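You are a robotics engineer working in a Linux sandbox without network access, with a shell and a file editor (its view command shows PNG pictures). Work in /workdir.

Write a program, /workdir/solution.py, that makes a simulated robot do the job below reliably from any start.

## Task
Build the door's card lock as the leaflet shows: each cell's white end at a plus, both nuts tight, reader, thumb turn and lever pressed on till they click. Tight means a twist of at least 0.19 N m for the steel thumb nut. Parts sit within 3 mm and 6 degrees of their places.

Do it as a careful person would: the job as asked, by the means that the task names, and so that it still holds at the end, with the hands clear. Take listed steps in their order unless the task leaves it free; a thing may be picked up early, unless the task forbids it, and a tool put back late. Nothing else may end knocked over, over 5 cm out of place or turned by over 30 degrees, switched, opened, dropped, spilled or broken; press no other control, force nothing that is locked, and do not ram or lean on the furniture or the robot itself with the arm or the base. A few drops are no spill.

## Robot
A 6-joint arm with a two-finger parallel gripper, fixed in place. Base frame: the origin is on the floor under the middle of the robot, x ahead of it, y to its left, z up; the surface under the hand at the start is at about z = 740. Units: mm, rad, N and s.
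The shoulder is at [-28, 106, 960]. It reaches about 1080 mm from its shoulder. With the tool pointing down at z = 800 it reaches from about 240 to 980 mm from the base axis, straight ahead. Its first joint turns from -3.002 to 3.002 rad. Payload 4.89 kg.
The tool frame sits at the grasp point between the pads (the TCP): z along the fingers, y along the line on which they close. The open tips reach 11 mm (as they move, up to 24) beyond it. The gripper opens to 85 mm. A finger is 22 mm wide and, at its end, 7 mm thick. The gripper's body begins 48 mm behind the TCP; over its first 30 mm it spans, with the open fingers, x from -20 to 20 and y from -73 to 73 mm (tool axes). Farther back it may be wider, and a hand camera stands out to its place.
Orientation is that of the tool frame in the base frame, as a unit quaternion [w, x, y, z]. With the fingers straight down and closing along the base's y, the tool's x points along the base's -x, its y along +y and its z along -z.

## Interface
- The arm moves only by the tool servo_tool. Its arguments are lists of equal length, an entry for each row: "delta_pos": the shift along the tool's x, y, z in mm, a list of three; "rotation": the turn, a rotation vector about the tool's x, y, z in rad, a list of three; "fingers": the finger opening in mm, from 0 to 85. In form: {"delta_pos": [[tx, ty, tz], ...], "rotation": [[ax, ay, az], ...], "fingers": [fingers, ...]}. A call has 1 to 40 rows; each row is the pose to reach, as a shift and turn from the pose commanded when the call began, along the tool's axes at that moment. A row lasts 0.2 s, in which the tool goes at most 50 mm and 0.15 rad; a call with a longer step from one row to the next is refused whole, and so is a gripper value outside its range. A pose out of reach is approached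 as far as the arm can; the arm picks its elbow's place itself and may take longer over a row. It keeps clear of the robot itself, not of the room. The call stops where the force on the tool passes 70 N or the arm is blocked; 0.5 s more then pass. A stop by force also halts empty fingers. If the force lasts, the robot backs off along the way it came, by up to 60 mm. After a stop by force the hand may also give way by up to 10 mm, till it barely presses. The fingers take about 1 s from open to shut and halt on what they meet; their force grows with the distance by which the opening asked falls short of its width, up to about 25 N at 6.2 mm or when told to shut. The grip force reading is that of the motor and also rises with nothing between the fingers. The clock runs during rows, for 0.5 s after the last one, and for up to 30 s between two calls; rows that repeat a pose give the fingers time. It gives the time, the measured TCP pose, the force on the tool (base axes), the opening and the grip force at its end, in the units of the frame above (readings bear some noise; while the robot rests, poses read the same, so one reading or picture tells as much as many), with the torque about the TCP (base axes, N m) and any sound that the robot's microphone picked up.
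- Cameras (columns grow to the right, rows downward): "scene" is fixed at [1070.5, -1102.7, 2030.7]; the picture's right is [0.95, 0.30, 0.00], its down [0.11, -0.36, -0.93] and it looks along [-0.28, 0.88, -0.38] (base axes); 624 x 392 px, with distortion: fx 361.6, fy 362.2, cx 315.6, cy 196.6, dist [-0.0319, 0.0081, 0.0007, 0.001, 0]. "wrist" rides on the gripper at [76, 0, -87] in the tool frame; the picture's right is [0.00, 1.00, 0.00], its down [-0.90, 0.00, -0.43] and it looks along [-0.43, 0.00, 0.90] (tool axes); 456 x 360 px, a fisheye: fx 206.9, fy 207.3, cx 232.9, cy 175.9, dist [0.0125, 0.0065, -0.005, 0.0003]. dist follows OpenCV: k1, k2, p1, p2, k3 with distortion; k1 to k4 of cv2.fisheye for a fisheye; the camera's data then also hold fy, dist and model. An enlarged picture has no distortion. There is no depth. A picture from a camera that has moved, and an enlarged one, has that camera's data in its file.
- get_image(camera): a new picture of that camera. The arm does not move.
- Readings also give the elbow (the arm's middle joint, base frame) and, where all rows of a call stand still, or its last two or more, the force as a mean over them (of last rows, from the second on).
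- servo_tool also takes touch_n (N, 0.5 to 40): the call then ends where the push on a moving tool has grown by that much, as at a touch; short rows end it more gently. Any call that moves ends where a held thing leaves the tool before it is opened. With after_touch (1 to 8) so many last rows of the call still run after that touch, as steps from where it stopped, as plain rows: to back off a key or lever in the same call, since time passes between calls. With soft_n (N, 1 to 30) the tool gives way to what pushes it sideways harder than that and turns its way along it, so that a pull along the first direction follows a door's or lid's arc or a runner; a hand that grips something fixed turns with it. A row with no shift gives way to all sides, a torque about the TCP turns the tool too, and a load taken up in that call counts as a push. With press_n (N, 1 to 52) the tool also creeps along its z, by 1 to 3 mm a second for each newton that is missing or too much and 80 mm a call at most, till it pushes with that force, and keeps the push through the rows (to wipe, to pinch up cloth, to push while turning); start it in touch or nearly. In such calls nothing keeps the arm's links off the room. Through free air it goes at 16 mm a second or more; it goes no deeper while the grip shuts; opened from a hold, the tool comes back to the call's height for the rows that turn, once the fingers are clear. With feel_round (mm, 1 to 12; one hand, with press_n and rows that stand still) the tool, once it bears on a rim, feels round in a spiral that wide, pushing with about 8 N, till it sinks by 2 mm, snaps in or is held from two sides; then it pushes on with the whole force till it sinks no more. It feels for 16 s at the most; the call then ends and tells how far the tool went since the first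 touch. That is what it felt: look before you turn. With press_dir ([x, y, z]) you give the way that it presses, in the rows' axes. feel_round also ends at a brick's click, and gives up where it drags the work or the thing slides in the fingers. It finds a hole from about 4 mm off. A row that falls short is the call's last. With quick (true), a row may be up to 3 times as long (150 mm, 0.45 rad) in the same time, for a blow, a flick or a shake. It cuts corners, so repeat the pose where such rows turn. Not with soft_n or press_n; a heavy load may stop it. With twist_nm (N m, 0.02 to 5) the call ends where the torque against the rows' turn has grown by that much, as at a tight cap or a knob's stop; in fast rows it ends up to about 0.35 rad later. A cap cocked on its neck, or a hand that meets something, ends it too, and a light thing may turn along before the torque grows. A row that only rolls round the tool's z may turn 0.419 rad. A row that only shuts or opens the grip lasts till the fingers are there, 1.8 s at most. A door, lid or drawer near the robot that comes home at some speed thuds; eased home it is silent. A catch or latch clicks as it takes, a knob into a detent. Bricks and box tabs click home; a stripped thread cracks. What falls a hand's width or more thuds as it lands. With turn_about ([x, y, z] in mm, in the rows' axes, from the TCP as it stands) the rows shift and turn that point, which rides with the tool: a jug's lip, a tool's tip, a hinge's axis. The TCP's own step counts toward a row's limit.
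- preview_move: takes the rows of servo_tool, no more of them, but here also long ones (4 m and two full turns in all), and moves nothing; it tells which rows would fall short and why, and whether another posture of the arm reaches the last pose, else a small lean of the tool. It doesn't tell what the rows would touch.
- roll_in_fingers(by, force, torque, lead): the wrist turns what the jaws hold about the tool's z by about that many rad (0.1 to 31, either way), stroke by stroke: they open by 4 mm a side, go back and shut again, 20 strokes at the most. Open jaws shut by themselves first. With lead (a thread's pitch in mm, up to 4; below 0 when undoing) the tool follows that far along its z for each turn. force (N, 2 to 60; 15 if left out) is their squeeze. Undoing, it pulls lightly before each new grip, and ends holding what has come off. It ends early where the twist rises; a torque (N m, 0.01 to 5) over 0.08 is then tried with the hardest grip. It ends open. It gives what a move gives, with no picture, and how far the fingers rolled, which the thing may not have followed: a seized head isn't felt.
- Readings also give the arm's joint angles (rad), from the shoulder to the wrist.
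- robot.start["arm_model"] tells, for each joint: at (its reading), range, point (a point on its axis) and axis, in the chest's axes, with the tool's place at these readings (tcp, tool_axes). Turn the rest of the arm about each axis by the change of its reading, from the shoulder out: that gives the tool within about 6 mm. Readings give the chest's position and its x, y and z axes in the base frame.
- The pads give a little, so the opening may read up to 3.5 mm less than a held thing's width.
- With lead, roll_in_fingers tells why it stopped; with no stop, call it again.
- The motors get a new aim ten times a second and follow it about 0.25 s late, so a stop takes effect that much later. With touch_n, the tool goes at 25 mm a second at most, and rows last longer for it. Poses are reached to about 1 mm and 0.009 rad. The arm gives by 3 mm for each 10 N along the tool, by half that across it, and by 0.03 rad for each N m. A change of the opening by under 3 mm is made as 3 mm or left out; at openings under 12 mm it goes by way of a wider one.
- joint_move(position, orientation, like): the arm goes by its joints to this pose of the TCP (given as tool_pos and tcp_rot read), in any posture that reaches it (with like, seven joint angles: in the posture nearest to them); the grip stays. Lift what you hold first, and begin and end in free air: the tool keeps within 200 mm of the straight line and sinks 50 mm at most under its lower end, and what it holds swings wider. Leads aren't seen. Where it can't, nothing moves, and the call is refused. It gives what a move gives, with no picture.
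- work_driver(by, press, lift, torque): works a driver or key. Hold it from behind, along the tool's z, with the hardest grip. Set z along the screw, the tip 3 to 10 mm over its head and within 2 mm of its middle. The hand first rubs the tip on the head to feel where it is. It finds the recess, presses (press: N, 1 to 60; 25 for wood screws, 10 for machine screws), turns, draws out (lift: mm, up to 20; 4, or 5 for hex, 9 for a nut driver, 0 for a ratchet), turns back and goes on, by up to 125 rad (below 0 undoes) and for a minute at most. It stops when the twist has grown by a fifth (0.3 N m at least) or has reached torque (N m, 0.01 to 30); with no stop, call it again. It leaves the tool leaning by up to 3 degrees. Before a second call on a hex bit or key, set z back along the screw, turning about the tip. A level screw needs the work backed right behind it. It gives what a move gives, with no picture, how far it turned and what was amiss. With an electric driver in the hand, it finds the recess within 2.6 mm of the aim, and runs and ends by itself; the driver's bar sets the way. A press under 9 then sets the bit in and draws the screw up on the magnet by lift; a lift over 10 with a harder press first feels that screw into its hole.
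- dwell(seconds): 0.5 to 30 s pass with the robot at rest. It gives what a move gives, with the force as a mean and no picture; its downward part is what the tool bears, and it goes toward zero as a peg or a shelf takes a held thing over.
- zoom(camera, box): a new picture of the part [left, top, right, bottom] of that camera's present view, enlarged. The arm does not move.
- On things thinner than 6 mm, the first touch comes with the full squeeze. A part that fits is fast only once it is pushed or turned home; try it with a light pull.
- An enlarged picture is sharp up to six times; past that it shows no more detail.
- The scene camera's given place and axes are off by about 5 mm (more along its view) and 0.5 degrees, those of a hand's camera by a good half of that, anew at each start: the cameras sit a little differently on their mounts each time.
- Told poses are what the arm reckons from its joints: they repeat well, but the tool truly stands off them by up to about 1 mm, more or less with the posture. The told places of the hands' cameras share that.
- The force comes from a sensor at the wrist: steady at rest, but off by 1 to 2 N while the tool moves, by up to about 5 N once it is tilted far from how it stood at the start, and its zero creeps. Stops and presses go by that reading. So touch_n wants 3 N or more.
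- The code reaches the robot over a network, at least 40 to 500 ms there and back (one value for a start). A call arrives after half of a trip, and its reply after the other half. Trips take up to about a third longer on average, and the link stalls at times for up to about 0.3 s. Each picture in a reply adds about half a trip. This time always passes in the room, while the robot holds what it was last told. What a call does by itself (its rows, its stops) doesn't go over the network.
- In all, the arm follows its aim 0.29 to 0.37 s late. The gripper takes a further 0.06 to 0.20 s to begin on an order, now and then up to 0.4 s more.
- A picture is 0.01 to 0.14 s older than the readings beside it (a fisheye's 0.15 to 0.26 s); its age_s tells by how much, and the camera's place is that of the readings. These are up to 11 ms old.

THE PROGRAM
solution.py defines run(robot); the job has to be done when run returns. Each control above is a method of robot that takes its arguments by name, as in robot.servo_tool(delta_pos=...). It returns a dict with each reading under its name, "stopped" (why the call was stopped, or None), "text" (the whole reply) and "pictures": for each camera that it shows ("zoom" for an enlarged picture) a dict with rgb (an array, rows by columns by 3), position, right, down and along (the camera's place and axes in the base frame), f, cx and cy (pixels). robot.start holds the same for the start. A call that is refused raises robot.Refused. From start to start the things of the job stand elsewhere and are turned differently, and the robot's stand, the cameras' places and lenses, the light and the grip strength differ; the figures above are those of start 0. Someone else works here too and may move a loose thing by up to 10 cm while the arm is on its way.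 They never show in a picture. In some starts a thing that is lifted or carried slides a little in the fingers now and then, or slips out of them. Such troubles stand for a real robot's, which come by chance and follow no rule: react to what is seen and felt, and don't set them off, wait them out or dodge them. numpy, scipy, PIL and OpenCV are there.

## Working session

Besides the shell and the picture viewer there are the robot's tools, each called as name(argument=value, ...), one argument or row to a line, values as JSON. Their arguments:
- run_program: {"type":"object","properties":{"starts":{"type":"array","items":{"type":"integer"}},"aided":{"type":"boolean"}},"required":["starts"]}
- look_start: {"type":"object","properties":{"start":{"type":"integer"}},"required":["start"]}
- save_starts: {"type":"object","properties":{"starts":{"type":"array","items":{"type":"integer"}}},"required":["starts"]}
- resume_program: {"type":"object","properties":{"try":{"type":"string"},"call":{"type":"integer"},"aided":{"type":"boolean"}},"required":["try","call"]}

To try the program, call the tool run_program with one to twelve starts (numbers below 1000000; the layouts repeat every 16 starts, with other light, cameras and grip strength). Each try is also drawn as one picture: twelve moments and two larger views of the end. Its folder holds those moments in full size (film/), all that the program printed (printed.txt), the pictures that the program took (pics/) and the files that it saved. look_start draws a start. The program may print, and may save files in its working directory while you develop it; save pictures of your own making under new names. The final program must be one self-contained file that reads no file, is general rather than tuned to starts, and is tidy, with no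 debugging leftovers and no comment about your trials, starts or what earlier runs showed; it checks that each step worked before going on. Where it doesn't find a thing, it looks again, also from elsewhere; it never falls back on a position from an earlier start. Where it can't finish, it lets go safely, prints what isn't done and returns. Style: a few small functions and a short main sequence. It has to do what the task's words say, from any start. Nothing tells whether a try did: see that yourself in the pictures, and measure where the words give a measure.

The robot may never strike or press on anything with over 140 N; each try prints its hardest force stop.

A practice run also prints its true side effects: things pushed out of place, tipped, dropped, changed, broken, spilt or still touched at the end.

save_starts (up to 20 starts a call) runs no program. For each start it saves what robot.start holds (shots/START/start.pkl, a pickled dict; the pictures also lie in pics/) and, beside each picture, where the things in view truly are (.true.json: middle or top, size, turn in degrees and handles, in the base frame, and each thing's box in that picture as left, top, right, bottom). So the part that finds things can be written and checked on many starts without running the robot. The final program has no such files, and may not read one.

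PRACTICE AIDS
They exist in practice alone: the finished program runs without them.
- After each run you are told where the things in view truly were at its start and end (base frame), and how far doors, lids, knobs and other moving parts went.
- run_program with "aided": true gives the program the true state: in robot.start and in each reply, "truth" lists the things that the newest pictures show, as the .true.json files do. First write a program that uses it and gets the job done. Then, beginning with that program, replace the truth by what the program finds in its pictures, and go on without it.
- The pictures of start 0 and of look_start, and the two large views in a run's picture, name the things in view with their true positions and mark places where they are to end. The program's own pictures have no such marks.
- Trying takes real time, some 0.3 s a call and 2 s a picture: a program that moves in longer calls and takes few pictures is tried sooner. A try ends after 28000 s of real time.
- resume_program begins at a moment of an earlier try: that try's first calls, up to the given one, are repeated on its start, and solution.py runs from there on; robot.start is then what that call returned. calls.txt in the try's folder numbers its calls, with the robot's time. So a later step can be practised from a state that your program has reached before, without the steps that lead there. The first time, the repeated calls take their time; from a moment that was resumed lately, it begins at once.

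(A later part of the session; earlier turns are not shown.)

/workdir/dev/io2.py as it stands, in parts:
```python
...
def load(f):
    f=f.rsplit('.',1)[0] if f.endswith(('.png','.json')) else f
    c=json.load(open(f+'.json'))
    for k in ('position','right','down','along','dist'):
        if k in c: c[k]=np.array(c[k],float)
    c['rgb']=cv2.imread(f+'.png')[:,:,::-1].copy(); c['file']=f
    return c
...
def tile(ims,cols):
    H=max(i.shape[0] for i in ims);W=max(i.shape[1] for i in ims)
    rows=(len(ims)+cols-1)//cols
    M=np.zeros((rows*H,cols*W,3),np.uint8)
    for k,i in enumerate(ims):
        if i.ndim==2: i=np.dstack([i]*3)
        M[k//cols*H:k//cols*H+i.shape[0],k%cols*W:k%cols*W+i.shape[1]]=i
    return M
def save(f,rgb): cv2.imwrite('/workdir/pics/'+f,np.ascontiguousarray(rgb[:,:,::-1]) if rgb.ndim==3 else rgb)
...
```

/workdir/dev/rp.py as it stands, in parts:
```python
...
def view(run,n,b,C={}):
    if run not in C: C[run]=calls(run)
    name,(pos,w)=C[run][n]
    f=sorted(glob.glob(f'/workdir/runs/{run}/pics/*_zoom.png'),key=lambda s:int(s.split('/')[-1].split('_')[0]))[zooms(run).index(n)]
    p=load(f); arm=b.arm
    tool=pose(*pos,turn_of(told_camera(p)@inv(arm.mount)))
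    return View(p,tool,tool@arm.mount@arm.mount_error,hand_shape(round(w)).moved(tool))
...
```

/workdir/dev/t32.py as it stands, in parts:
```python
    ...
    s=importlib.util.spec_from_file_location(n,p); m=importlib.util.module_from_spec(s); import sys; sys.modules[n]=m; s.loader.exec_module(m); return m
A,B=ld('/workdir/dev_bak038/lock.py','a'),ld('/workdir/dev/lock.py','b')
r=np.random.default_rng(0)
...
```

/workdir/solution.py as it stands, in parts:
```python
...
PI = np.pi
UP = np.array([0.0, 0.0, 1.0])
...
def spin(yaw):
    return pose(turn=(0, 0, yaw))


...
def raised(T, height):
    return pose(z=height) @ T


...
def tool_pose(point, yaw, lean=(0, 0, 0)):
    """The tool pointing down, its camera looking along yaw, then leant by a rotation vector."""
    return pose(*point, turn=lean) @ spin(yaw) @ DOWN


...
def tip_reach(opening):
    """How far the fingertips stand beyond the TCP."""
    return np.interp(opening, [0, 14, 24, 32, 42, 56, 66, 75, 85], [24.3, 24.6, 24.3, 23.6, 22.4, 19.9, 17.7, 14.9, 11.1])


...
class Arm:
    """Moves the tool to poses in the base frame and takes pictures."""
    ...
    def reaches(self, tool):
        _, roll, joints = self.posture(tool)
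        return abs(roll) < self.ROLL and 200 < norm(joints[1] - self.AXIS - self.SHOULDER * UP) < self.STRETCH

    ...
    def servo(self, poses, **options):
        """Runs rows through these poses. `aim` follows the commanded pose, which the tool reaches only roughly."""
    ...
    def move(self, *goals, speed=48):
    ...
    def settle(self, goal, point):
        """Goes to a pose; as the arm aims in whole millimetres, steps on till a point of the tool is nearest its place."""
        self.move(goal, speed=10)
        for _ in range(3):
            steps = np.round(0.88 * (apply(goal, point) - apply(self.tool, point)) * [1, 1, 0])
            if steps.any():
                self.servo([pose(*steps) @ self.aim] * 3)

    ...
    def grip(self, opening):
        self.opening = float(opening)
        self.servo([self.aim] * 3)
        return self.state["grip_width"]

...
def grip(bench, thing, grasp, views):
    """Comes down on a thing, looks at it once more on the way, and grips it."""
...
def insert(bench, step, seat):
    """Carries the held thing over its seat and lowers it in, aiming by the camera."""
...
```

run_program(
  starts=[200,201,202,203,204,205,206,207,208,209,210,211],
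  aided=false,
)

```text
start 200: the program ran to its end; ended at 1420 s after 432 calls; force stops 0; side effects: none; picture: runs/045_start200/film.png
truly, at the start (base frame, mm): spring cassette middle [475.0, 406.0, 746.0], turned 87.0 degrees; clutch motor middle [658.0, 288.0, 750.0], turned -111.0 degrees; circuit board middle [219.0, 520.0, 746.0], turned -169.0 degrees; cell holder middle [340.0, 590.0, 745.0], turned 58.0 degrees; green cell middle [462.0, 633.0, 751.0], turned 48.0 degrees; lock cover middle [394.0, 355.0, 754.0], turned 137.0 degrees; nylon bush middle [396.0, 473.0, 744.0], turned 1.0 degrees; steel thumb nut middle [419.0, 571.0, 747.0], turned -75.0 degrees; steel thumb nut middle [454.0, 495.0, 747.0], turned 162.0 degrees; card reader middle [686.0, 93.0, 747.0], turned -141.0 degrees; thumb turn middle [548.0, 349.0, 754.0], turned -119.0 degrees; lever handle middle [810.0, 206.0, 791.0], turned -30.0 degrees; zero button middle [131.0, 682.0, 751.0], turned -32.0 degrees; one button middle [92.0, 721.0, 751.0], turned -49.0 degrees; red service button middle [173.0, 725.0, 751.0], turned -43.0 degrees
truly, at the end (base frame, mm): lock cover middle [605.0, 477.0, 795.0], turned -45.0 degrees; nylon bush middle [644.0, 437.0, 813.0], turned -44.0 degrees; steel thumb nut middle [501.0, 581.0, 816.0], turned -42.0 degrees; steel thumb nut middle [708.0, 374.0, 816.0], turned 135.0 degrees; card reader middle [540.0, 542.0, 813.0], turned 135.0 degrees; thumb turn middle [680.0, 402.0, 823.0], turned 135.0 degrees; lever handle middle [608.0, 402.0, 839.0], turned -45.0 degrees; leaflet middle [798.0, 565.0, 873.0], turned -50.0 degrees; spindle block middle [777.0, 237.0, 767.0], turned -30.0 degrees; cell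 rest middle [421.0, 669.0, 744.0], turned -42.0 degrees
The lock is built.

start 201: the program ran to its end; ended at 1389 s after 430 calls; force stops 0; side effects: none; picture: runs/045_start201/film.png
truly, at the start (base frame, mm): long spindle middle [891.0, 345.0, 783.0], turned -47.0 degrees; spring cassette middle [775.0, 223.0, 746.0], turned 112.0 degrees; clutch motor middle [930.0, 163.0, 750.0], turned 60.0 degrees; circuit board middle [302.0, 640.0, 746.0], turned -28.0 degrees; cell holder middle [432.0, 545.0, 745.0], turned 35.0 degrees; green cell middle [537.0, 778.0, 747.0], turned 29.0 degrees; green cell middle [402.0, 658.0, 747.0], turned -25.0 degrees; green cell middle [459.0, 601.0, 747.0], turned 103.0 degrees; lock cover middle [498.0, 324.0, 754.0], turned -39.0 degrees; nylon bush middle [665.0, 104.0, 744.0], turned -35.0 degrees; steel thumb nut middle [484.0, 460.0, 747.0], turned 121.0 degrees; steel thumb nut middle [610.0, 363.0, 747.0], turned 76.0 degrees; card reader middle [810.0, 127.0, 747.0], turned 77.0 degrees; thumb turn middle [693.0, 280.0, 754.0], turned 130.0 degrees; lever handle middle [915.0, 245.0, 791.0], turned -47.0 degrees
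truly, at the end (base frame, mm): lock cover middle [676.0, 477.0, 795.0], turned -45.0 degrees; nylon bush middle [715.0, 438.0, 813.0], turned -83.0 degrees; steel thumb nut middle [779.0, 374.0, 816.0], turned 132.0 degrees; steel thumb nut middle [572.0, 581.0, 816.0], turned 102.0 degrees; card reader middle [611.0, 542.0, 813.0], turned -45.0 degrees; thumb turn middle [750.0, 402.0, 823.0], turned 135.0 degrees; lever handle middle [679.0, 402.0, 839.0], turned -45.0 degrees; leaflet middle [819.0, 631.0, 873.0], turned -46.0 degrees; spindle block middle [892.0, 284.0, 767.0], turned -47.0 degrees; cell rest middle [484.0, 682.0, 744.0], turned -45.0 degrees
The lock is built.

start 202: the program ran to its end; ended at 1721 s after 491 calls; force stops 0; side effects: none; picture: runs/045_start202/film.png
truly, at the start (base frame, mm): short spindle middle [825.0, 405.0, 777.0], turned -35.0 degrees; spring cassette middle [594.0, 339.0, 746.0], turned -20.0 degrees; clutch motor middle [700.0, 562.0, 750.0], turned 127.0 degrees; circuit board middle [205.0, 621.0, 746.0], turned -102.0 degrees; cell holder middle [231.0, 739.0, 745.0], turned 97.0 degrees; green cell middle [369.0, 678.0, 747.0], turned -101.0 degrees; green cell middle [422.0, 870.0, 747.0], turned -116.0 degrees; green cell middle [529.0, 901.0, 747.0], turned 145.0 degrees; lock cover middle [368.0, 437.0, 754.0], turned 130.0 degrees; nylon bush middle [462.0, 464.0, 744.0], turned 52.0 degrees; steel thumb nut middle [360.0, 582.0, 747.0], turned 174.0 degrees; steel thumb nut middle [465.0, 544.0, 747.0], turned 98.0 degrees; card reader middle [697.0, 274.0, 747.0], turned -32.0 degrees; thumb turn middle [553.0, 427.0, 754.0], turned 48.0 degrees; lever handle middle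 [833.0, 337.0, 791.0], turned -35.0 degrees
truly, at the end (base frame, mm): lock cover middle [604.0, 548.0, 795.0], turned -45.0 degrees; nylon bush middle [644.0, 509.0, 813.0], turned 45.0 degrees; steel thumb nut middle [501.0, 651.0, 816.0], turned -138.0 degrees; steel thumb nut middle [708.0, 445.0, 816.0], turned 71.0 degrees; card reader middle [539.0, 614.0, 813.0], turned -45.0 degrees; thumb turn middle [680.0, 473.0, 823.0], turned -45.0 degrees; lever handle middle [608.0, 472.0, 839.0], turned -45.0 degrees; leaflet middle [752.0, 696.0, 873.0], turned -45.0 degrees; spindle block middle [803.0, 370.0, 767.0], turned -35.0 degrees; cell rest middle [414.0, 753.0, 744.0], turned -45.0 degrees
circuit board: the circuit board is not where it was
The lock is built.

start 203: the program ran to its end; ended at 1269 s after 410 calls; force stops 0; side effects: none; picture: runs/045_start203/film.png
truly, at the start (base frame, mm): spring cassette middle [713.0, 271.0, 746.0], turned -2.0 degrees; clutch motor middle [644.0, 139.0, 750.0], turned 61.0 degrees; circuit board middle [266.0, 623.0, 746.0], turned 1.0 degrees; cell holder middle [410.0, 559.0, 745.0], turned -48.0 degrees; green cell middle [417.0, 776.0, 747.0], turned -82.0 degrees; green cell middle [495.0, 770.0, 747.0], turned 70.0 degrees; green cell middle [529.0, 744.0, 747.0], turned 139.0 degrees; lock cover middle [530.0, 332.0, 754.0], turned -44.0 degrees; nylon bush middle [528.0, 228.0, 744.0], turned -7.0 degrees; steel thumb nut middle [538.0, 484.0, 747.0], turned -126.0 degrees; steel thumb nut middle [591.0, 403.0, 747.0], turned -71.0 degrees; card reader middle [776.0, 134.0, 747.0], turned 31.0 degrees; thumb turn middle [637.0, 335.0, 754.0], turned 97.0 degrees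; lever handle middle [940.0, 235.0, 791.0], turned -40.0 degrees; zero button middle [202.0, 682.0, 751.0], turned -32.0 degrees; red service button middle [244.0, 725.0, 751.0], turned -43.0 degrees
truly, at the end (base frame, mm): lock cover middle [675.0, 477.0, 795.0], turned -45.0 degrees; nylon bush middle [715.0, 437.0, 813.0], turned -52.0 degrees; steel thumb nut middle [779.0, 374.0, 816.0], turned -162.0 degrees; steel thumb nut middle [572.0, 581.0, 816.0], turned -76.0 degrees; card reader middle [610.0, 542.0, 813.0], turned -45.0 degrees; thumb turn middle [750.0, 402.0, 823.0], turned 135.0 degrees; lever handle middle [679.0, 402.0, 839.0], turned -45.0 degrees; leaflet middle [827.0, 611.0, 873.0], turned -47.0 degrees; spindle block middle [913.0, 271.0, 767.0], turned -40.0 degrees; cell rest middle [467.0, 658.0, 744.0], turned -45.0 degrees
The lock is built.

start 204: the program ran to its end; ended at 1414 s after 404 calls; force stops 0; side effects: none; picture: runs/045_start204/film.png
truly, at the start (base frame, mm): long spindle middle [902.0, 411.0, 783.0], turned -43.0 degrees; spring cassette middle [851.0, 245.0, 746.0], turned -51.0 degrees; clutch motor middle [769.0, 212.0, 750.0], turned 154.0 degrees; circuit board middle [369.0, 578.0, 746.0], turned 122.0 degrees; cell holder middle [298.0, 677.0, 745.0], turned 109.0 degrees; green cell middle [401.0, 845.0, 747.0], turned -61.0 degrees; green cell middle [471.0, 812.0, 747.0], turned -130.0 degrees; green cell middle [461.0, 706.0, 751.0], turned 45.0 degrees; green cell middle [521.0, 716.0, 749.0], turned 39.0 degrees; lock cover middle [536.0, 302.0, 754.0], turned -48.0 degrees; nylon bush middle [630.0, 341.0, 744.0], turned -82.0 degrees; steel thumb nut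 middle [510.0, 443.0, 747.0], turned -12.0 degrees; steel thumb nut middle [564.0, 386.0, 747.0], turned 169.0 degrees; card reader middle [701.0, 96.0, 747.0], turned -41.0 degrees; thumb turn middle [684.0, 287.0, 754.0], turned -87.0 degrees; lever handle middle [932.0, 313.0, 791.0], turned -43.0 degrees
truly, at the end (base frame, mm): lock cover middle [640.0, 513.0, 795.0], turned -45.0 degrees; nylon bush middle [679.0, 473.0, 813.0], turned -120.0 degrees; steel thumb nut middle [743.0, 409.0, 816.0], turned 13.0 degrees; steel thumb nut middle [537.0, 616.0, 816.0], turned -166.0 degrees; card reader middle [575.0, 578.0, 813.0], turned -45.0 degrees; thumb turn middle [715.0, 438.0, 823.0], turned -45.0 degrees; lever handle middle [643.0, 437.0, 839.0], turned -45.0 degrees; leaflet middle [783.0, 662.0, 873.0], turned -44.0 degrees; spindle block middle [907.0, 351.0, 767.0], turned -43.0 degrees; cell rest middle [449.0, 718.0, 744.0], turned -45.0 degrees
The lock is built.

start 205: the program ran to its end; ended at 1734 s after 484 calls; force stops 0; side effects: none; picture: runs/045_start205/film.png
truly, at the start (base frame, mm): long spindle middle [804.0, -247.0, 783.0], turned -82.0 degrees; short spindle middle [809.0, -289.0, 777.0], turned -82.0 degrees; spring cassette middle [633.0, -251.0, 746.0], turned 90.0 degrees; clutch motor middle [556.0, -260.0, 750.0], turned 169.0 degrees; circuit board middle [617.0, 362.0, 746.0], turned 176.0 degrees; cell holder middle [535.0, 211.0, 745.0], turned 159.0 degrees; green cell middle [630.0, 243.0, 747.0], turned 57.0 degrees; green cell middle [806.0, 265.0, 751.0], turned 11.0 degrees; green cell middle [724.0, 217.0, 747.0], turned 125.0 degrees; green cell middle [868.0, 208.0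, 749.0], turned 155.0 degrees; lock cover middle [548.0, -46.0, 754.0], turned -82.0 degrees; steel thumb nut middle [667.0, 115.0, 747.0], turned -72.0 degrees; steel thumb nut middle [647.0, -63.0, 747.0], turned 93.0 degrees; card reader middle [587.0, -355.0, 747.0], turned -157.0 degrees; thumb turn middle [684.0, -121.0, 754.0], turned 42.0 degrees; lever handle middle [765.0, -342.0, 791.0], turned -82.0 degrees
truly, at the end (base frame, mm): lock cover middle [765.0, -41.0, 795.0], turned -90.0 degrees; nylon bush middle [765.0, -96.0, 813.0], turned 128.0 degrees; steel thumb nut middle [765.0, -186.0, 816.0], turned -95.0 degrees; steel thumb nut middle [765.0, 106.0, 816.0], turned 113.0 degrees; card reader middle [765.0, 51.0, 813.0], turned -90.0 degrees; thumb turn middle [765.0, -146.0, 823.0], turned 90.0 degrees; lever handle middle [714.0, -96.0, 839.0], turned -90.0 degrees; leaflet middle [974.0, -40.0, 873.0], turned -90.0 degrees; spindle block middle [769.0, -297.0, 767.0], turned -82.0 degrees; cell rest middle [809.0, 248.0, 744.0], turned -80.0 degrees
spring cassette: stopped in row 9: the held thing left the tool; the commanded pose is now the measured one
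card reader: stopped in row 26: the held thing left the tool; the commanded pose is now the measured one
The lock is built.

start 206: the program ran to its end; ended at 1657 s after 487 calls; force stops 0; side effects: none; picture: runs/045_start206/film.png
truly, at the start (base frame, mm): long spindle middle [853.0, 316.0, 783.0], turned -40.0 degrees; spring cassette middle [766.0, 173.0, 746.0], turned 63.0 degrees; clutch motor middle [877.0, 126.0, 750.0], turned 113.0 degrees; circuit board middle [466.0, 640.0, 746.0], turned -18.0 degrees; cell holder middle [374.0, 562.0, 745.0], turned 0.0 degrees; green cell middle [625.0, 838.0, 747.0], turned 11.0 degrees; green cell middle [508.0, 730.0, 751.0], turned 45.0 degrees; green cell middle [511.0, 566.0, 747.0], turned -41.0 degrees; green cell middle [634.0, 751.0, 747.0], turned 25.0 degrees; lock cover middle [536.0, 371.0, 754.0], turned -46.0 degrees; nylon bush middle [673.0, 206.0, 744.0], turned 135.0 degrees; steel thumb nut middle [487.0, 516.0, 747.0], turned -54.0 degrees; steel thumb nut middle [551.0, 479.0, 747.0], turned 66.0 degrees; card reader middle [806.0, 57.0, 747.0], turned 173.0 degrees; thumb turn middle [668.0, 369.0, 754.0], turned -114.0 degrees; lever handle middle [887.0, 220.0, 791.0], turned -40.0 degrees
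truly, at the end (base frame, mm): lock cover middle [711.0, 513.0, 795.0], turned -45.0 degrees; nylon bush middle [750.0, 473.0, 813.0], turned -112.0 degrees; steel thumb nut middle [607.0, 616.0, 816.0], turned -46.0 degrees; steel thumb nut middle [814.0, 409.0, 816.0], turned 73.0 degrees; card reader middle [646.0, 578.0, 813.0], turned 135.0 degrees; thumb turn middle [786.0, 438.0, 823.0], turned 135.0 degrees; lever handle middle [714.0, 437.0, 839.0], turned -45.0 degrees; leaflet middle [892.0, 643.0, 873.0], turned -45.0 degrees; spindle block middle [860.0, 256.0, 767.0], turned -40.0 degrees; cell rest middle [520.0, 718.0, 744.0], turned -45.0 degrees
nylon bush: stopped in row 13: the held thing left the tool; the commanded pose is now the measured one
lever: the lever has turned in the fingers
The lock is built.

start 207: the program ran to its end; ended at 1510 s after 456 calls; force stops 0; side effects: none; picture: runs/045_start207/film.png
truly, at the start (base frame, mm): long spindle middle [757.0, 251.0, 783.0], turned -58.0 degrees; spring cassette middle [795.0, 69.0, 746.0], turned -60.0 degrees; clutch motor middle [522.0, 136.0, 750.0], turned -143.0 degrees; circuit board middle [196.0, 480.0, 746.0], turned -92.0 degrees; cell holder middle [337.0, 739.0, 745.0], turned 12.0 degrees; green cell middle [324.0, 556.0, 747.0], turned 59.0 degrees; green cell middle [438.0, 594.0, 751.0], turned 44.0 degrees; green cell middle [503.0, 710.0, 747.0], turned -126.0 degrees; lock cover middle [397.0, 314.0, 754.0], turned -43.0 degrees; nylon bush middle [571.0, 275.0, 744.0], turned -12.0 degrees; steel thumb nut middle [364.0, 482.0, 747.0], turned -161.0 degrees; steel thumb nut middle [476.0, 414.0, 747.0], turned 88.0 degrees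; card reader middle [672.0, 60.0, 747.0], turned 126.0 degrees; thumb turn middle [561.0, 198.0, 754.0], turned -165.0 degrees; lever handle middle [760.0, 148.0, 791.0], turned -58.0 degrees; body wash bottle middle [894.0, -11.0, 804.0], turned -44.0 degrees
truly, at the end (base frame, mm): lock cover middle [605.0, 407.0, 795.0], turned -45.0 degrees; nylon bush middle [644.0, 367.0, 813.0], turned -60.0 degrees; steel thumb nut middle [501.0, 510.0, 816.0], turned -139.0 degrees; steel thumb nut middle [708.0, 303.0, 816.0], turned 12.0 degrees; card reader middle [540.0, 472.0, 813.0], turned 135.0 degrees; thumb turn middle [680.0, 332.0, 823.0], turned 135.0 degrees; lever handle middle [608.0, 331.0, 839.0], turned -45.0 degrees; leaflet middle [782.0, 502.0, 873.0], turned -47.0 degrees; spindle block middle [746.0, 191.0, 767.0], turned -58.0 degrees; cell rest middle [427.0, 607.0, 744.0], turned -46.0 degrees
nylon bush: the nylon bush is not where it was
The lock is built.

start 208: the program ran to its end; ended at 1546 s after 484 calls; force stops 0; side effects: none; picture: runs/045_start208/film.png
truly, at the start (base frame, mm): spring cassette middle [783.0, 263.0, 746.0], turned -88.0 degrees; clutch motor middle [646.0, 400.0, 750.0], turned -65.0 degrees; circuit board middle [236.0, 605.0, 746.0], turned -135.0 degrees; cell holder middle [282.0, 666.0, 745.0], turned 112.0 degrees; green cell middle [358.0, 904.0, 747.0], turned 16.0 degrees; green cell middle [354.0, 809.0, 747.0], turned 123.0 degrees; green cell middle [502.0, 734.0, 750.0], turned 111.0 degrees; lock cover middle [437.0, 435.0, 754.0], turned -43.0 degrees; nylon bush middle [497.0, 591.0, 744.0], turned 138.0 degrees; steel thumb nut middle [438.0, 693.0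, 747.0], turned -41.0 degrees; steel thumb nut middle [506.0, 524.0, 747.0], turned -12.0 degrees; card reader middle [698.0, 182.0, 747.0], turned -118.0 degrees; thumb turn middle [544.0, 440.0, 754.0], turned 69.0 degrees; lever handle middle [875.0, 339.0, 791.0], turned -40.0 degrees; zero button middle [166.0, 788.0, 751.0], turned -32.0 degrees
truly, at the end (base frame, mm): lock cover middle [640.0, 583.0, 795.0], turned -45.0 degrees; nylon bush middle [679.0, 543.0, 813.0], turned 120.0 degrees; steel thumb nut middle [537.0, 687.0, 816.0], turned 7.0 degrees; steel thumb nut middle [743.0, 480.0, 816.0], turned 13.0 degrees; card reader middle [575.0, 648.0, 813.0], turned 135.0 degrees; thumb turn middle [715.0, 508.0, 823.0], turned -45.0 degrees; lever handle middle [643.0, 508.0, 839.0], turned -45.0 degrees; leaflet middle [819.0, 691.0, 873.0], turned -42.0 degrees; spindle block middle [848.0, 375.0, 767.0], turned -40.0 degrees; cell rest middle [454.0, 795.0, 744.0], turned -45.0 degrees
clutch motor: the clutch motor is not where it was
The lock is built.

start 209: the program ran to its end; ended at 1854 s after 568 calls; force stops 0; side effects: none; picture: runs/045_start209/film.png
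truly, at the start (base frame, mm): long spindle middle [893.0, -209.0, 783.0], turned -97.0 degrees; short spindle middle [888.0, -252.0, 777.0], turned -97.0 degrees; spring cassette middle [981.0, -300.0, 746.0], turned -25.0 degrees; clutch motor middle [595.0, -348.0, 750.0], turned -160.0 degrees; circuit board middle [618.0, 245.0, 746.0], turned 126.0 degrees; cell holder middle [747.0, 248.0, 745.0], turned -137.0 degrees; green cell middle [951.0, 381.0, 747.0], turned -80.0 degrees; green cell middle [931.0, 261.0, 747.0], turned -95.0 degrees; lock cover middle [636.0, -83.0, 754.0], turned -94.0 degrees; steel thumb nut middle [775.0, 156.0, 747.0], turned 119.0 degrees; steel thumb nut middle [719.0, 31.0, 747.0], turned -166.0 degrees; card reader middle [687.0, -332.0, 747.0], turned -126.0 degrees; thumb turn middle [735.0, -79.0, 754.0], turned -95.0 degrees; lever handle middle [832.0, -292.0, 791.0], turned -97.0 degrees; body wash bottle middle [775.0, -490.0, 804.0], turned -89.0 degrees; spindle block middle [847.0, -249.0, 767.0], turned -97.0 degrees
truly, at the end (base frame, mm): lock cover middle [866.0, 10.0, 795.0], turned -90.0 degrees; nylon bush middle [865.0, -46.0, 813.0], turned 33.0 degrees; steel thumb nut middle [865.0, -136.0, 816.0], turned 89.0 degrees; steel thumb nut middle [865.0, 156.0, 816.0], turned -128.0 degrees; card reader middle [866.0, 102.0, 813.0], turned 90.0 degrees; thumb turn middle [865.0, -96.0, 823.0], turned -89.0 degrees; lever handle middle [814.0, -46.0, 839.0], turned -90.0 degrees; leaflet middle [1082.0, -9.0, 873.0], turned -89.0 degrees; spindle block middle [847.0, -249.0, 767.0], turned -97.0 degrees; cell rest middle [862.0, 311.0, 744.0], turned -103.0 degrees
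spring cassette: the spring cassette is not where it was
cell holder: stopped in row 8: the held thing left the tool; the commanded pose is now the measured one
cell: the cell is not in the fingers
card reader: stopped in row 14: the held thing left the tool; the commanded pose is now the measured one
The lock is built.

start 210: the program ran to its end; ended at 1658 s after 461 calls; force stops 0; side effects: none; picture: runs/045_start210/film.png
truly, at the start (base frame, mm): long spindle middle [867.0, 350.0, 783.0], turned -43.0 degrees; spring cassette middle [649.0, 207.0, 746.0], turned -5.0 degrees; clutch motor middle [987.0, 373.0, 750.0], turned 24.0 degrees; circuit board middle [341.0, 695.0, 746.0], turned 122.0 degrees; cell holder middle [421.0, 528.0, 745.0], turned 118.0 degrees; green cell middle [493.0, 789.0, 747.0], turned 73.0 degrees; green cell middle [529.0, 754.0, 747.0], turned 146.0 degrees; green cell middle [494.0, 600.0, 747.0], turned -26.0 degrees; green cell middle [564.0, 682.0, 747.0], turned -141.0 degrees; lock cover middle [479.0, 332.0, 754.0], turned -46.0 degrees; nylon bush middle [740.0, 227.0, 744.0], turned -11.0 degrees; steel thumb nut middle [460.0, 446.0, 747.0], turned 150.0 degrees; steel thumb nut middle [581.0, 436.0, 747.0], turned -99.0 degrees; card reader middle [776.0, 121.0, 747.0], turned 14.0 degrees; thumb turn middle [638.0, 329.0, 754.0], turned 69.0 degrees; lever handle middle [898.0, 252.0, 791.0], turned -43.0 degrees
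truly, at the end (base frame, mm): lock cover middle [675.0, 478.0, 795.0], turned -45.0 degrees; nylon bush middle [715.0, 438.0, 813.0], turned -53.0 degrees; steel thumb nut middle [572.0, 581.0, 816.0], turned 161.0 degrees; steel thumb nut middle [779.0, 374.0, 816.0], turned -139.0 degrees; card reader middle [610.0, 543.0, 813.0], turned -45.0 degrees; thumb turn middle [750.0, 402.0, 823.0], turned 135.0 degrees; lever handle middle [679.0, 402.0, 839.0], turned -45.0 degrees; leaflet middle [817.0, 630.0, 873.0], turned -44.0 degrees; spindle block middle [873.0, 289.0, 767.0], turned -42.0 degrees; cell rest middle [484.0, 682.0, 744.0], turned -45.0 degrees
thumb turn: stopped in row 10: the held thing left the tool; the commanded pose is now the measured one
The lock is built.

start 211: the program ran to its end; ended at 1476 s after 444 calls; force stops 0; side effects: none; picture: runs/045_start211/film.png
truly, at the start (base frame, mm): long spindle middle [913.0, 345.0, 783.0], turned -47.0 degrees; spring cassette middle [739.0, 221.0, 746.0], turned -10.0 degrees; clutch motor middle [654.0, 351.0, 750.0], turned -84.0 degrees; circuit board middle [365.0, 439.0, 746.0], turned 141.0 degrees; cell holder middle [392.0, 569.0, 745.0], turned 14.0 degrees; green cell middle [421.0, 667.0, 747.0], turned 97.0 degrees; green cell middle [567.0, 749.0, 747.0], turned -58.0 degrees; lock cover middle [543.0, 332.0, 754.0], turned -43.0 degrees; nylon bush middle [412.0, 348.0, 744.0], turned 69.0 degrees; steel thumb nut middle [509.0, 500.0, 747.0], turned -139.0 degrees; steel thumb nut middle [559.0, 461.0, 747.0], turned -104.0 degrees; card reader middle [684.0, 142.0, 747.0], turned 42.0 degrees; thumb turn middle [701.0, 291.0, 754.0],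 turned 50.0 degrees; lever handle middle [937.0, 245.0, 791.0], turned -47.0 degrees; zero button middle [202.0, 682.0, 751.0], turned -32.0 degrees; one button middle [163.0, 721.0, 751.0], turned -49.0 degrees
truly, at the end (base frame, mm): lock cover middle [675.0, 478.0, 795.0], turned -45.0 degrees; nylon bush middle [714.0, 438.0, 813.0], turned 32.0 degrees; steel thumb nut middle [779.0, 374.0, 816.0], turned -164.0 degrees; steel thumb nut middle [572.0, 581.0, 816.0], turned -138.0 degrees; card reader middle [610.0, 543.0, 813.0], turned -45.0 degrees; thumb turn middle [750.0, 402.0, 823.0], turned -45.0 degrees; lever handle middle [679.0, 402.0, 839.0], turned -45.0 degrees; leaflet middle [823.0, 625.0, 873.0], turned -45.0 degrees; spindle block middle [914.0, 284.0, 767.0], turned -47.0 degrees; cell rest middle [484.0, 682.0, 744.0], turned -45.0 degrees
The lock is built.
```

```bash
cd /workdir; cp solution.py final_045.py; cat > dev/t35.py <<'EOF'
import sys,glob,cv2,numpy as np
sys.path.insert(0,'/workdir/dev')
from io2 import *
rows=[]
for d in sorted(glob.glob(f'/workdir/runs/{sys.argv[1]}_start*'))[int(sys.argv[2]):int(sys.argv[3])]:
    calls=[l.split() for l in open(d+'/calls.txt') if l[0].isdigit()]
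    fs=sorted(glob.glob(d+'/pics/*_zoom.png'),key=lambda s:int(s.split('/')[-1].split('_')[0]))
    P=[load(f) for f in fs]
    # the three audit views: same height, same direction, in a row
    ks=[k for k in range(20,len(P)-2) if np.ptp([P[k+j]['position'][2] for j in range(3)])<25 and np.ptp([P[k+j]['f'] for j in range(3)])<0.12*P[k]['f']
        and abs(np.linalg.norm(np.subtract(P[k]['position'],P[k+1]['position']))-92)<12 and abs(np.linalg.norm(np.subtract(P[k+1]['position'],P[k+2]['position']))-81)<12]
    k=ks[-1]
    ims=[cv2.resize(np.uint8(255*(np.asarray(P[k+j]['rgb'])[::-1,::-1]/255)**0.7),(300,300),interpolation=cv2.INTER_AREA) for j in range(3)]
    cv2.putText(ims[0],d.split('_start')[1],(3,16),0,0.6,(255,255,0),2); rows+=ims
    print(d,len(ks))
save('m.png',tile(rows,6))
EOF
OMP_NUM_THREADS=1 python dev/t35.py 045 0 12
```

```text
/workdir/runs/045_start200 1
/workdir/runs/045_start201 1
/workdir/runs/045_start202 1
/workdir/runs/045_start203 1
/workdir/runs/045_start204 1
/workdir/runs/045_start205 1
/workdir/runs/045_start206 1
/workdir/runs/045_start207 1
/workdir/runs/045_start208 1
/workdir/runs/045_start209 1
/workdir/runs/045_start210 1
/workdir/runs/045_start211 1
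```

View /workdir/pics/m.png

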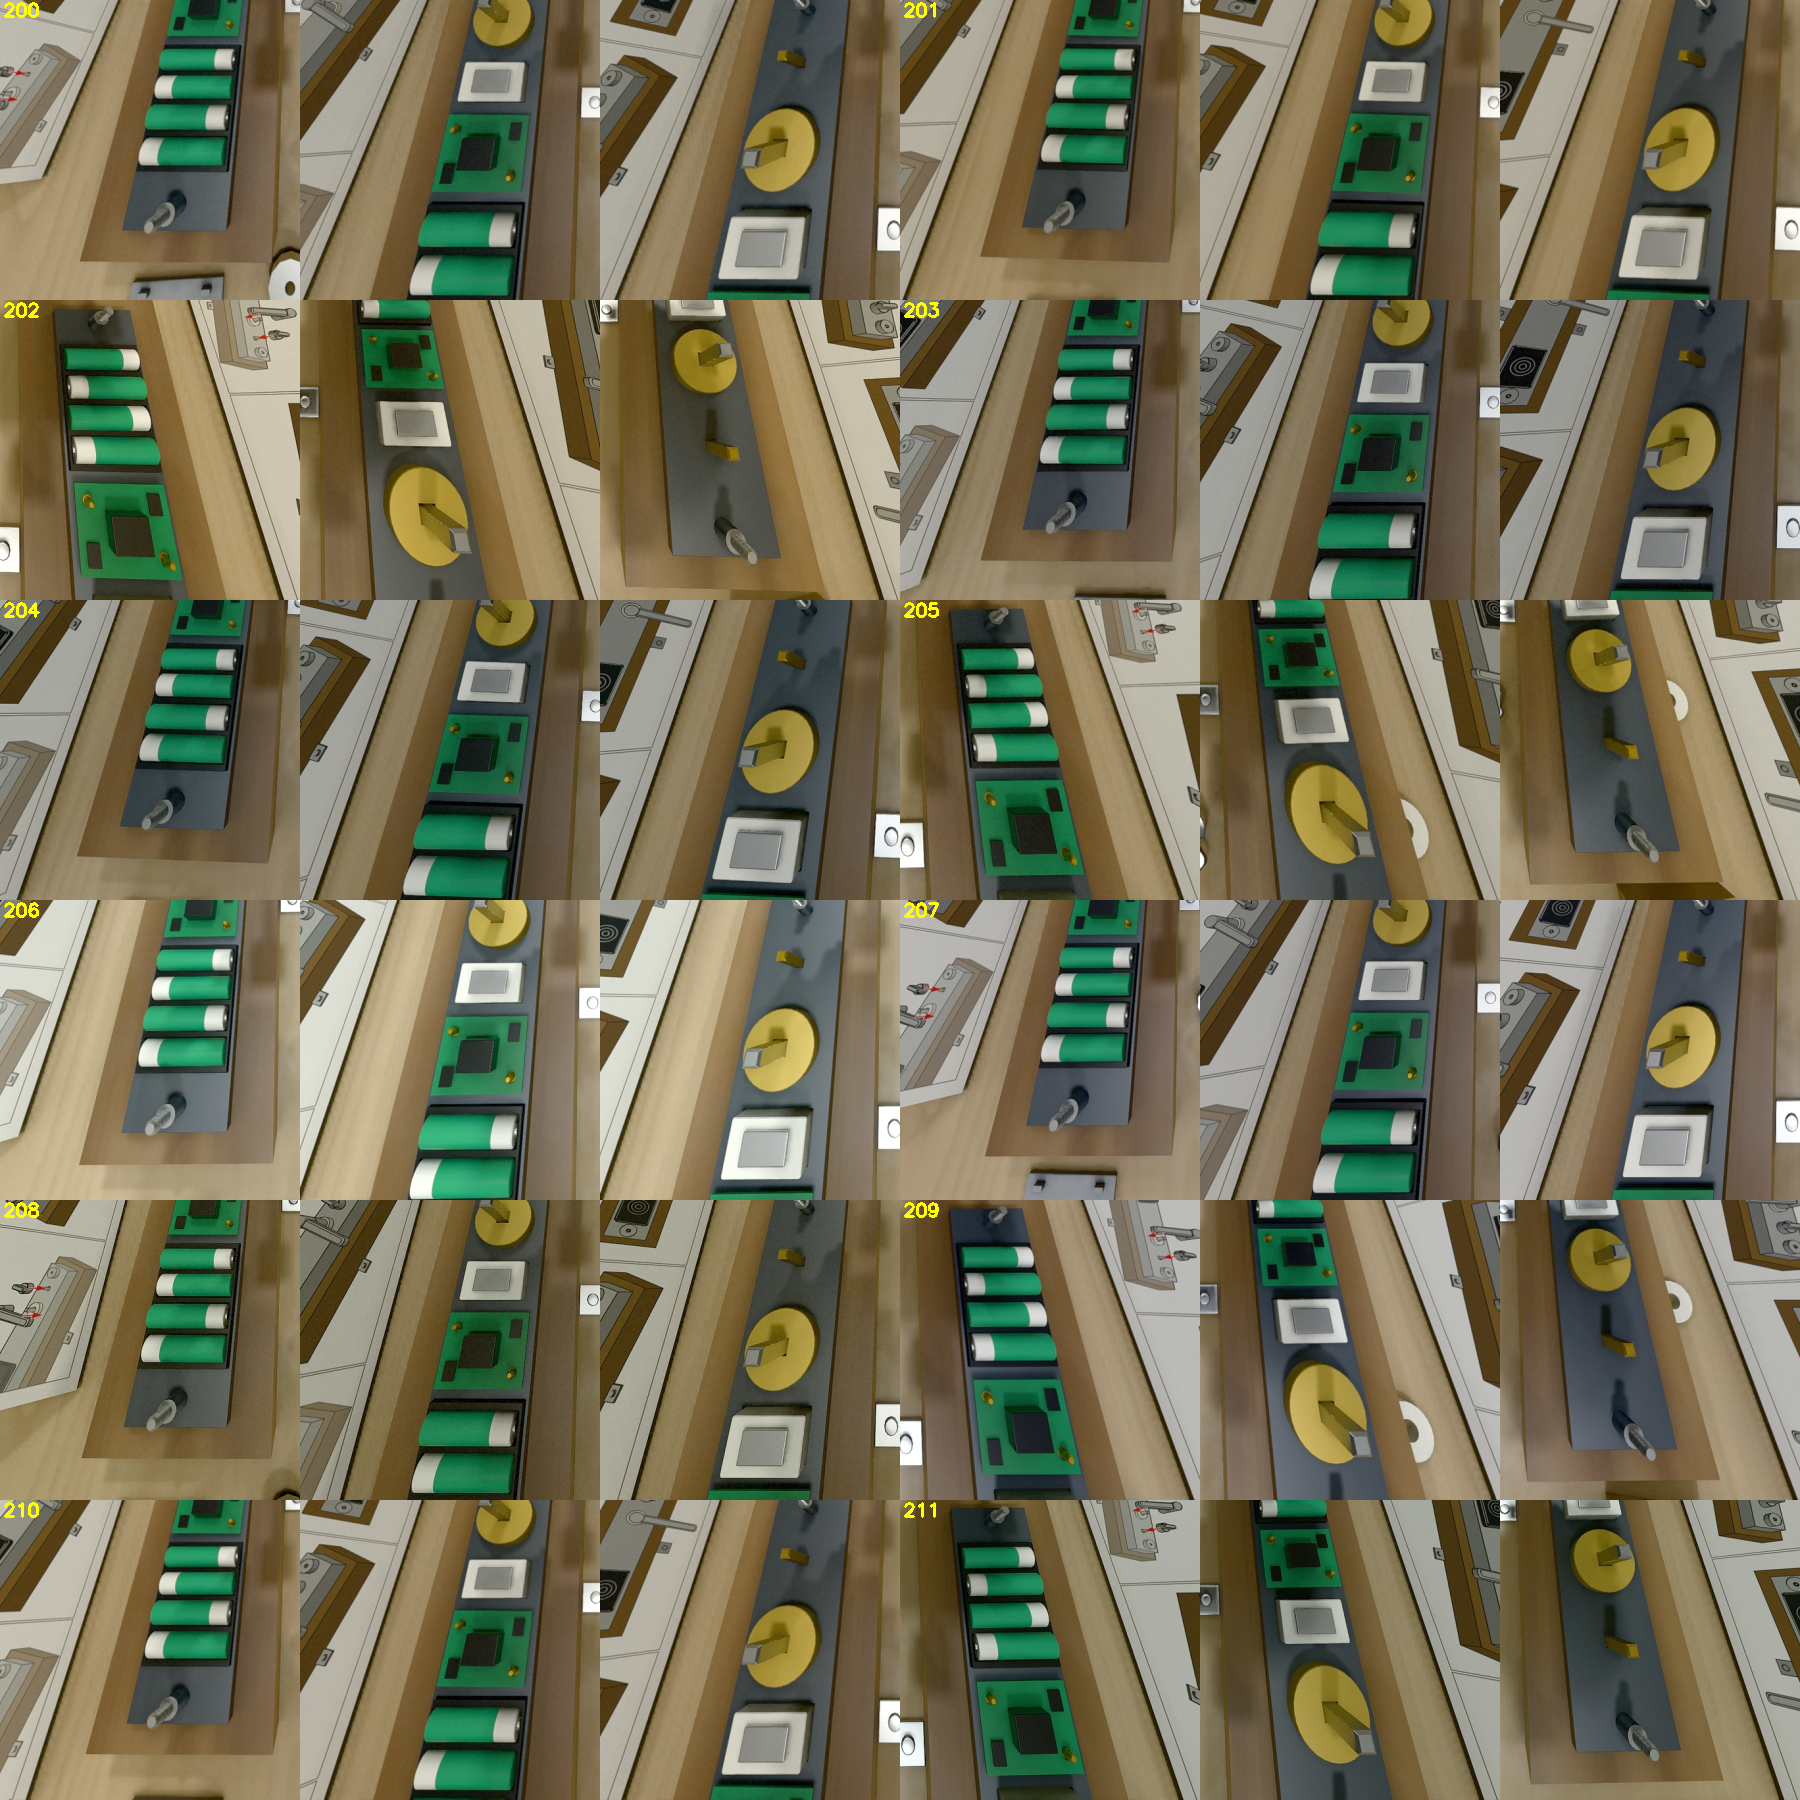

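View /workdir/runs/045_start209/film.png

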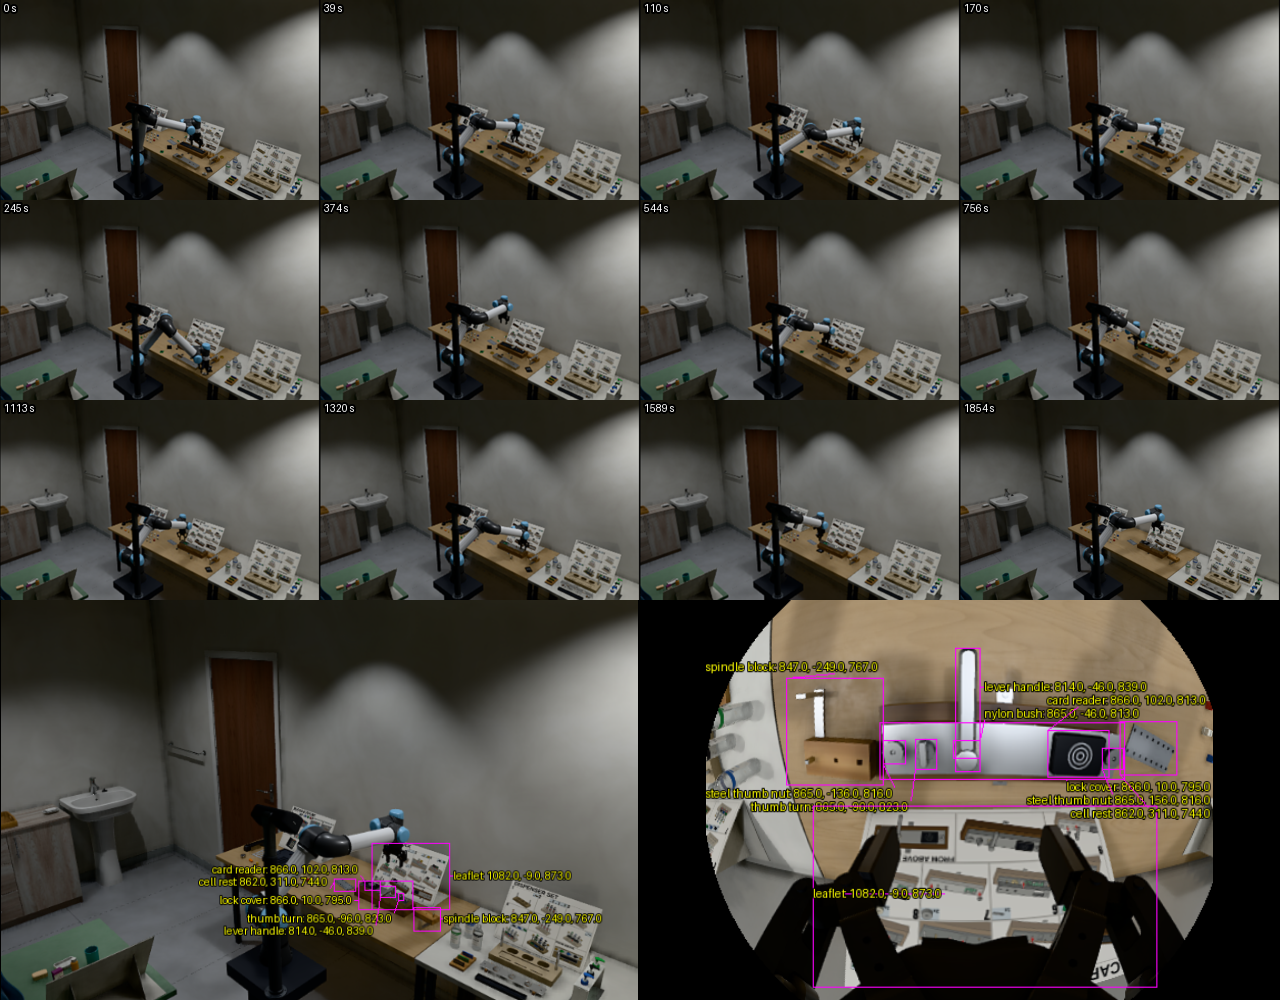

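```bash
cd /workdir; tail -2 runs/045_start200/calls.txt; grep -h rolled runs/040_start8[026]/log.txt | cut -c1-330 | head -8; grep -h roll_in runs/040_start80/texts.txt | cut -c1-200
```

```text
431 1418.0 s servo_tool
432 1420.3 s servo_tool
   rolled [-0.1  -0.07  1.59] : 18.675 strokes: 7
   rolled [-0.1  -0.27  4.69] : 15.708 strokes: 6
   rolled [0.2  0.23 5.49] : 3.526 strokes: 4 stopped: the twist at the wrist rose to the torque asked for
   rolled [-0.15 -0.12  3.08] : 18.5 strokes: 7
   rolled [ 0.15 -0.32  5.18] : 15.708 strokes: 6
   rolled [-0.15 -0.32  6.08] : 4.171 strokes: 4 stopped: the twist at the wrist rose to the torque asked for
   rolled [-0.24 -0.27  2.41] : 18.326 strokes: 7
   rolled [-0.54 -0.37  5.01] : 15.708 strokes: 6
346 roll_in_fingers [('by', 31), ('force', 15), ('torque', 0.3), ('lead', 1)] [536.7, 687.0, 841.7] [0.4, 0.2, 0.1] [-0.06, 0.07, 0.06] 38.0 fingers rolled: 18.675 | strokes: 7
347 roll_in_fingers [('by', 31), ('force', 15), ('torque', 0.3), ('lead', 1)] [536.7, 687.2, 838.6] [0.4, -0.1, 0.5] [-0.02, 0.06, 0.04] 38.0 fingers rolled: 15.708 | strokes: 6
348 roll_in_fingers [('by', 31), ('force', 15), ('torque', 0.3), ('lead', 1)] [536.4, 686.7, 837.8] [1.0, 0.0, 1.4] [-0.05, 0.15, 0.04] 38.0 fingers rolled: 3.526 | strokes: 4 | stopped: the twist at 
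390 roll_in_fingers [('by', 31), ('force', 15), ('torque', 0.3), ('lead', 1)] [743.3, 480.3, 840.4] [0.7, -1.2, 0.7] [0.12, 0.09, 0.06] 38.0 fingers rolled: 18.5 | strokes: 7
391 roll_in_fingers [('by', 31), ('force', 15), ('torque', 0.3), ('lead', 1)] [743.0, 480.5, 838.3] [1.0, -0.4, 0.8] [0.0, 0.14, 0.05] 38.0 fingers rolled: 15.708 | strokes: 6
392 roll_in_fingers [('by', 31), ('force', 15), ('torque', 0.3), ('lead', 1)] [743.3, 480.5, 837.4] [0.7, -0.7, 0.3] [0.06, 0.1, 0.05] 38.0 fingers rolled: 4.171 | strokes: 4 | stopped: the twist at t
```

```bash
cd /workdir; cp final_045.py solution.py; cat >> solution.py <<'EOF'


def run(robot):
    arm = Arm(robot)
    arm.opening = 38.0
    def nuts():
        return [t for t in robot.get_image(camera="wrist")["truth"] if "nut" in t["name"]]
    for nut in nuts():
        c = np.array(nut["centre"], float)
        def yaw():
            return min(nuts(), key=lambda t: norm(t["centre"] - c))["yaw"]
        tool = tool_pose(c + (tip_reach(26) - 3) * UP, -PI / 4 if c[1] > 480 else 3 * PI / 4)
        if not arm.reaches(tool):
            tool = tool @ spin(PI)
        arm.move(raised(tool, 90)); arm.move(raised(tool, 15)); arm.settle(tool, (0, 0, 0))
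        zero = arm.state["ft_torque"][2]
        arm.grip(0)
        out = [(0, yaw())]
        for k in range(10):
            arm.servo([arm.aim @ spin(0.012)] * 3)
            out.append((round(arm.state["ft_torque"][2] - zero, 2), yaw()))
        print(nut["centre"], arm.state["grip_width"], "twist, true yaw:", out)
        arm.grip(38); arm.move(raised(arm.aim, 90))
EOF
```

```text
(no output)
```

resume_program(
  try="045_start200",
  call=432,
  aided=true,
)

```text
start 200: the program crashed; ended at 1420 s after 0 calls; force stops 0; side effects: none; picture: runs/046_start200/film.png
truly, at the start (base frame, mm): spring cassette middle [475.0, 406.0, 746.0], turned 87.0 degrees; clutch motor middle [658.0, 288.0, 750.0], turned -111.0 degrees; circuit board middle [219.0, 520.0, 746.0], turned -169.0 degrees; cell holder middle [340.0, 590.0, 745.0], turned 58.0 degrees; green cell middle [462.0, 633.0, 751.0], turned 48.0 degrees; lock cover middle [394.0, 355.0, 754.0], turned 137.0 degrees; nylon bush middle [396.0, 473.0, 744.0], turned 1.0 degrees; steel thumb nut middle [419.0, 571.0, 747.0], turned -75.0 degrees; steel thumb nut middle [454.0, 495.0, 747.0], turned 162.0 degrees; card reader middle [686.0, 93.0, 747.0], turned -141.0 degrees; thumb turn middle [548.0, 349.0, 754.0], turned -119.0 degrees; lever handle middle [810.0, 206.0, 791.0], turned -30.0 degrees; zero button middle [131.0, 682.0, 751.0], turned -32.0 degrees; one button middle [92.0, 721.0, 751.0], turned -49.0 degrees; red service button middle [173.0, 725.0, 751.0], turned -43.0 degrees
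truly, at the end (base frame, mm): lock cover middle [605.0, 477.0, 795.0], turned -45.0 degrees; nylon bush middle [644.0, 437.0, 813.0], turned -44.0 degrees; steel thumb nut middle [501.0, 581.0, 816.0], turned -42.0 degrees; steel thumb nut middle [708.0, 374.0, 816.0], turned 135.0 degrees; card reader middle [540.0, 542.0, 813.0], turned 135.0 degrees; thumb turn middle [680.0, 402.0, 823.0], turned 135.0 degrees; lever handle middle [608.0, 402.0, 839.0], turned -45.0 degrees; leaflet middle [798.0, 565.0, 873.0], turned -50.0 degrees; spindle block middle [777.0, 237.0, 767.0], turned -30.0 degrees; cell rest middle [421.0, 669.0, 744.0], turned -42.0 degrees
Traceback (most recent call last):
  File "solution.py", line 1614, in run
    arm = Arm(robot)
  File "solution.py", line 573, in __init__
    self.lens = robot.start["pictures"]["wrist"]
                ~~~~~~~~~~~~~~~~~~~~~~~^^^^^^^^^
KeyError: 'wrist'
```

```bash
cd /workdir; python - <<'EOF'
s=open('solution.py').read()
s=s.replace("    arm = Arm(robot)\n    arm.opening = 38.0","    robot.start = {**robot.start, 'pictures': robot.get_image(camera='wrist')['pictures']}\n    arm = Arm(robot)\n    arm.opening = 38.0")
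open('solution.py','w').write(s)
EOF
```

```text
(no output)
```

resume_program(
  try="045_start200",
  call=432,
  aided=true,
)

```text
start 200: the program ran to its end; ended at 1489 s after 58 calls; force stops 0; side effects: none; picture: runs/047_start200/film.png
truly, at the start (base frame, mm): spring cassette middle [475.0, 406.0, 746.0], turned 87.0 degrees; clutch motor middle [658.0, 288.0, 750.0], turned -111.0 degrees; circuit board middle [219.0, 520.0, 746.0], turned -169.0 degrees; cell holder middle [340.0, 590.0, 745.0], turned 58.0 degrees; green cell middle [462.0, 633.0, 751.0], turned 48.0 degrees; lock cover middle [394.0, 355.0, 754.0], turned 137.0 degrees; nylon bush middle [396.0, 473.0, 744.0], turned 1.0 degrees; steel thumb nut middle [419.0, 571.0, 747.0], turned -75.0 degrees; steel thumb nut middle [454.0, 495.0, 747.0], turned 162.0 degrees; card reader middle [686.0, 93.0, 747.0], turned -141.0 degrees; thumb turn middle [548.0, 349.0, 754.0], turned -119.0 degrees; lever handle middle [810.0, 206.0, 791.0], turned -30.0 degrees; zero button middle [131.0, 682.0, 751.0], turned -32.0 degrees; one button middle [92.0, 721.0, 751.0], turned -49.0 degrees; red service button middle [173.0, 725.0, 751.0], turned -43.0 degrees
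truly, at the end (base frame, mm): lock cover middle [605.0, 477.0, 795.0], turned -45.0 degrees; nylon bush middle [644.0, 437.0, 813.0], turned -44.0 degrees; steel thumb nut middle [708.0, 374.0, 816.0], turned 135.0 degrees; card reader middle [540.0, 542.0, 813.0], turned 135.0 degrees; thumb turn middle [680.0, 402.0, 823.0], turned 135.0 degrees; lever handle middle [608.0, 402.0, 839.0], turned -45.0 degrees; spindle block middle [777.0, 237.0, 767.0], turned -30.0 degrees; leaflet middle [798.0, 565.0, 873.0], turned -50.0 degrees; body wash bottle middle [894.0, 60.0, 804.0], turned -44.0 degrees; conditioner bottle middle [986.0, 138.0, 804.0], turned -37.0 degrees
[501.0, 581.0, 816.0] 26.4 twist, true yaw: [(0, -42.0), (0.1, -42.0), (0.13, -42.0), (0.14, -42.0), (0.12, -42.0), (0.08, -42.0), (0.11, -42.0), (0.09, -42.0), (0.1, -42.0), (0.07, -42.0), (0.09, -42.0)]
[708.0, 374.0, 816.0] 26.9 twist, true yaw: [(0, 135.0), (0.14, 135.0), (0.14, 135.0), (0.13, 135.0), (0.1, 135.0), (0.09, 135.0), (0.09, 135.0), (-0.02, 135.0), (0.07, 135.0), (0.07, 135.0), (0.06, 135.0)]
```

```bash
cd /workdir; python - <<'EOF'
s=open('solution.py').read()
s=s.replace("""        for k in range(10):
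            arm.servo([arm.aim @ spin(0.012)] * 3)
""","""        for k in range(22):
            arm.servo([arm.aim @ spin(0.035)] * 3)
""").replace("out.append((round(arm.state[\"ft_torque\"][2] - zero, 2), yaw()))","out.append((round(arm.state[\"ft_torque\"][2] - zero, 2), arm.state['grip_width'], int(yaw())))")
open('solution.py','w').write(s)
EOF
```

```text
(no output)
```

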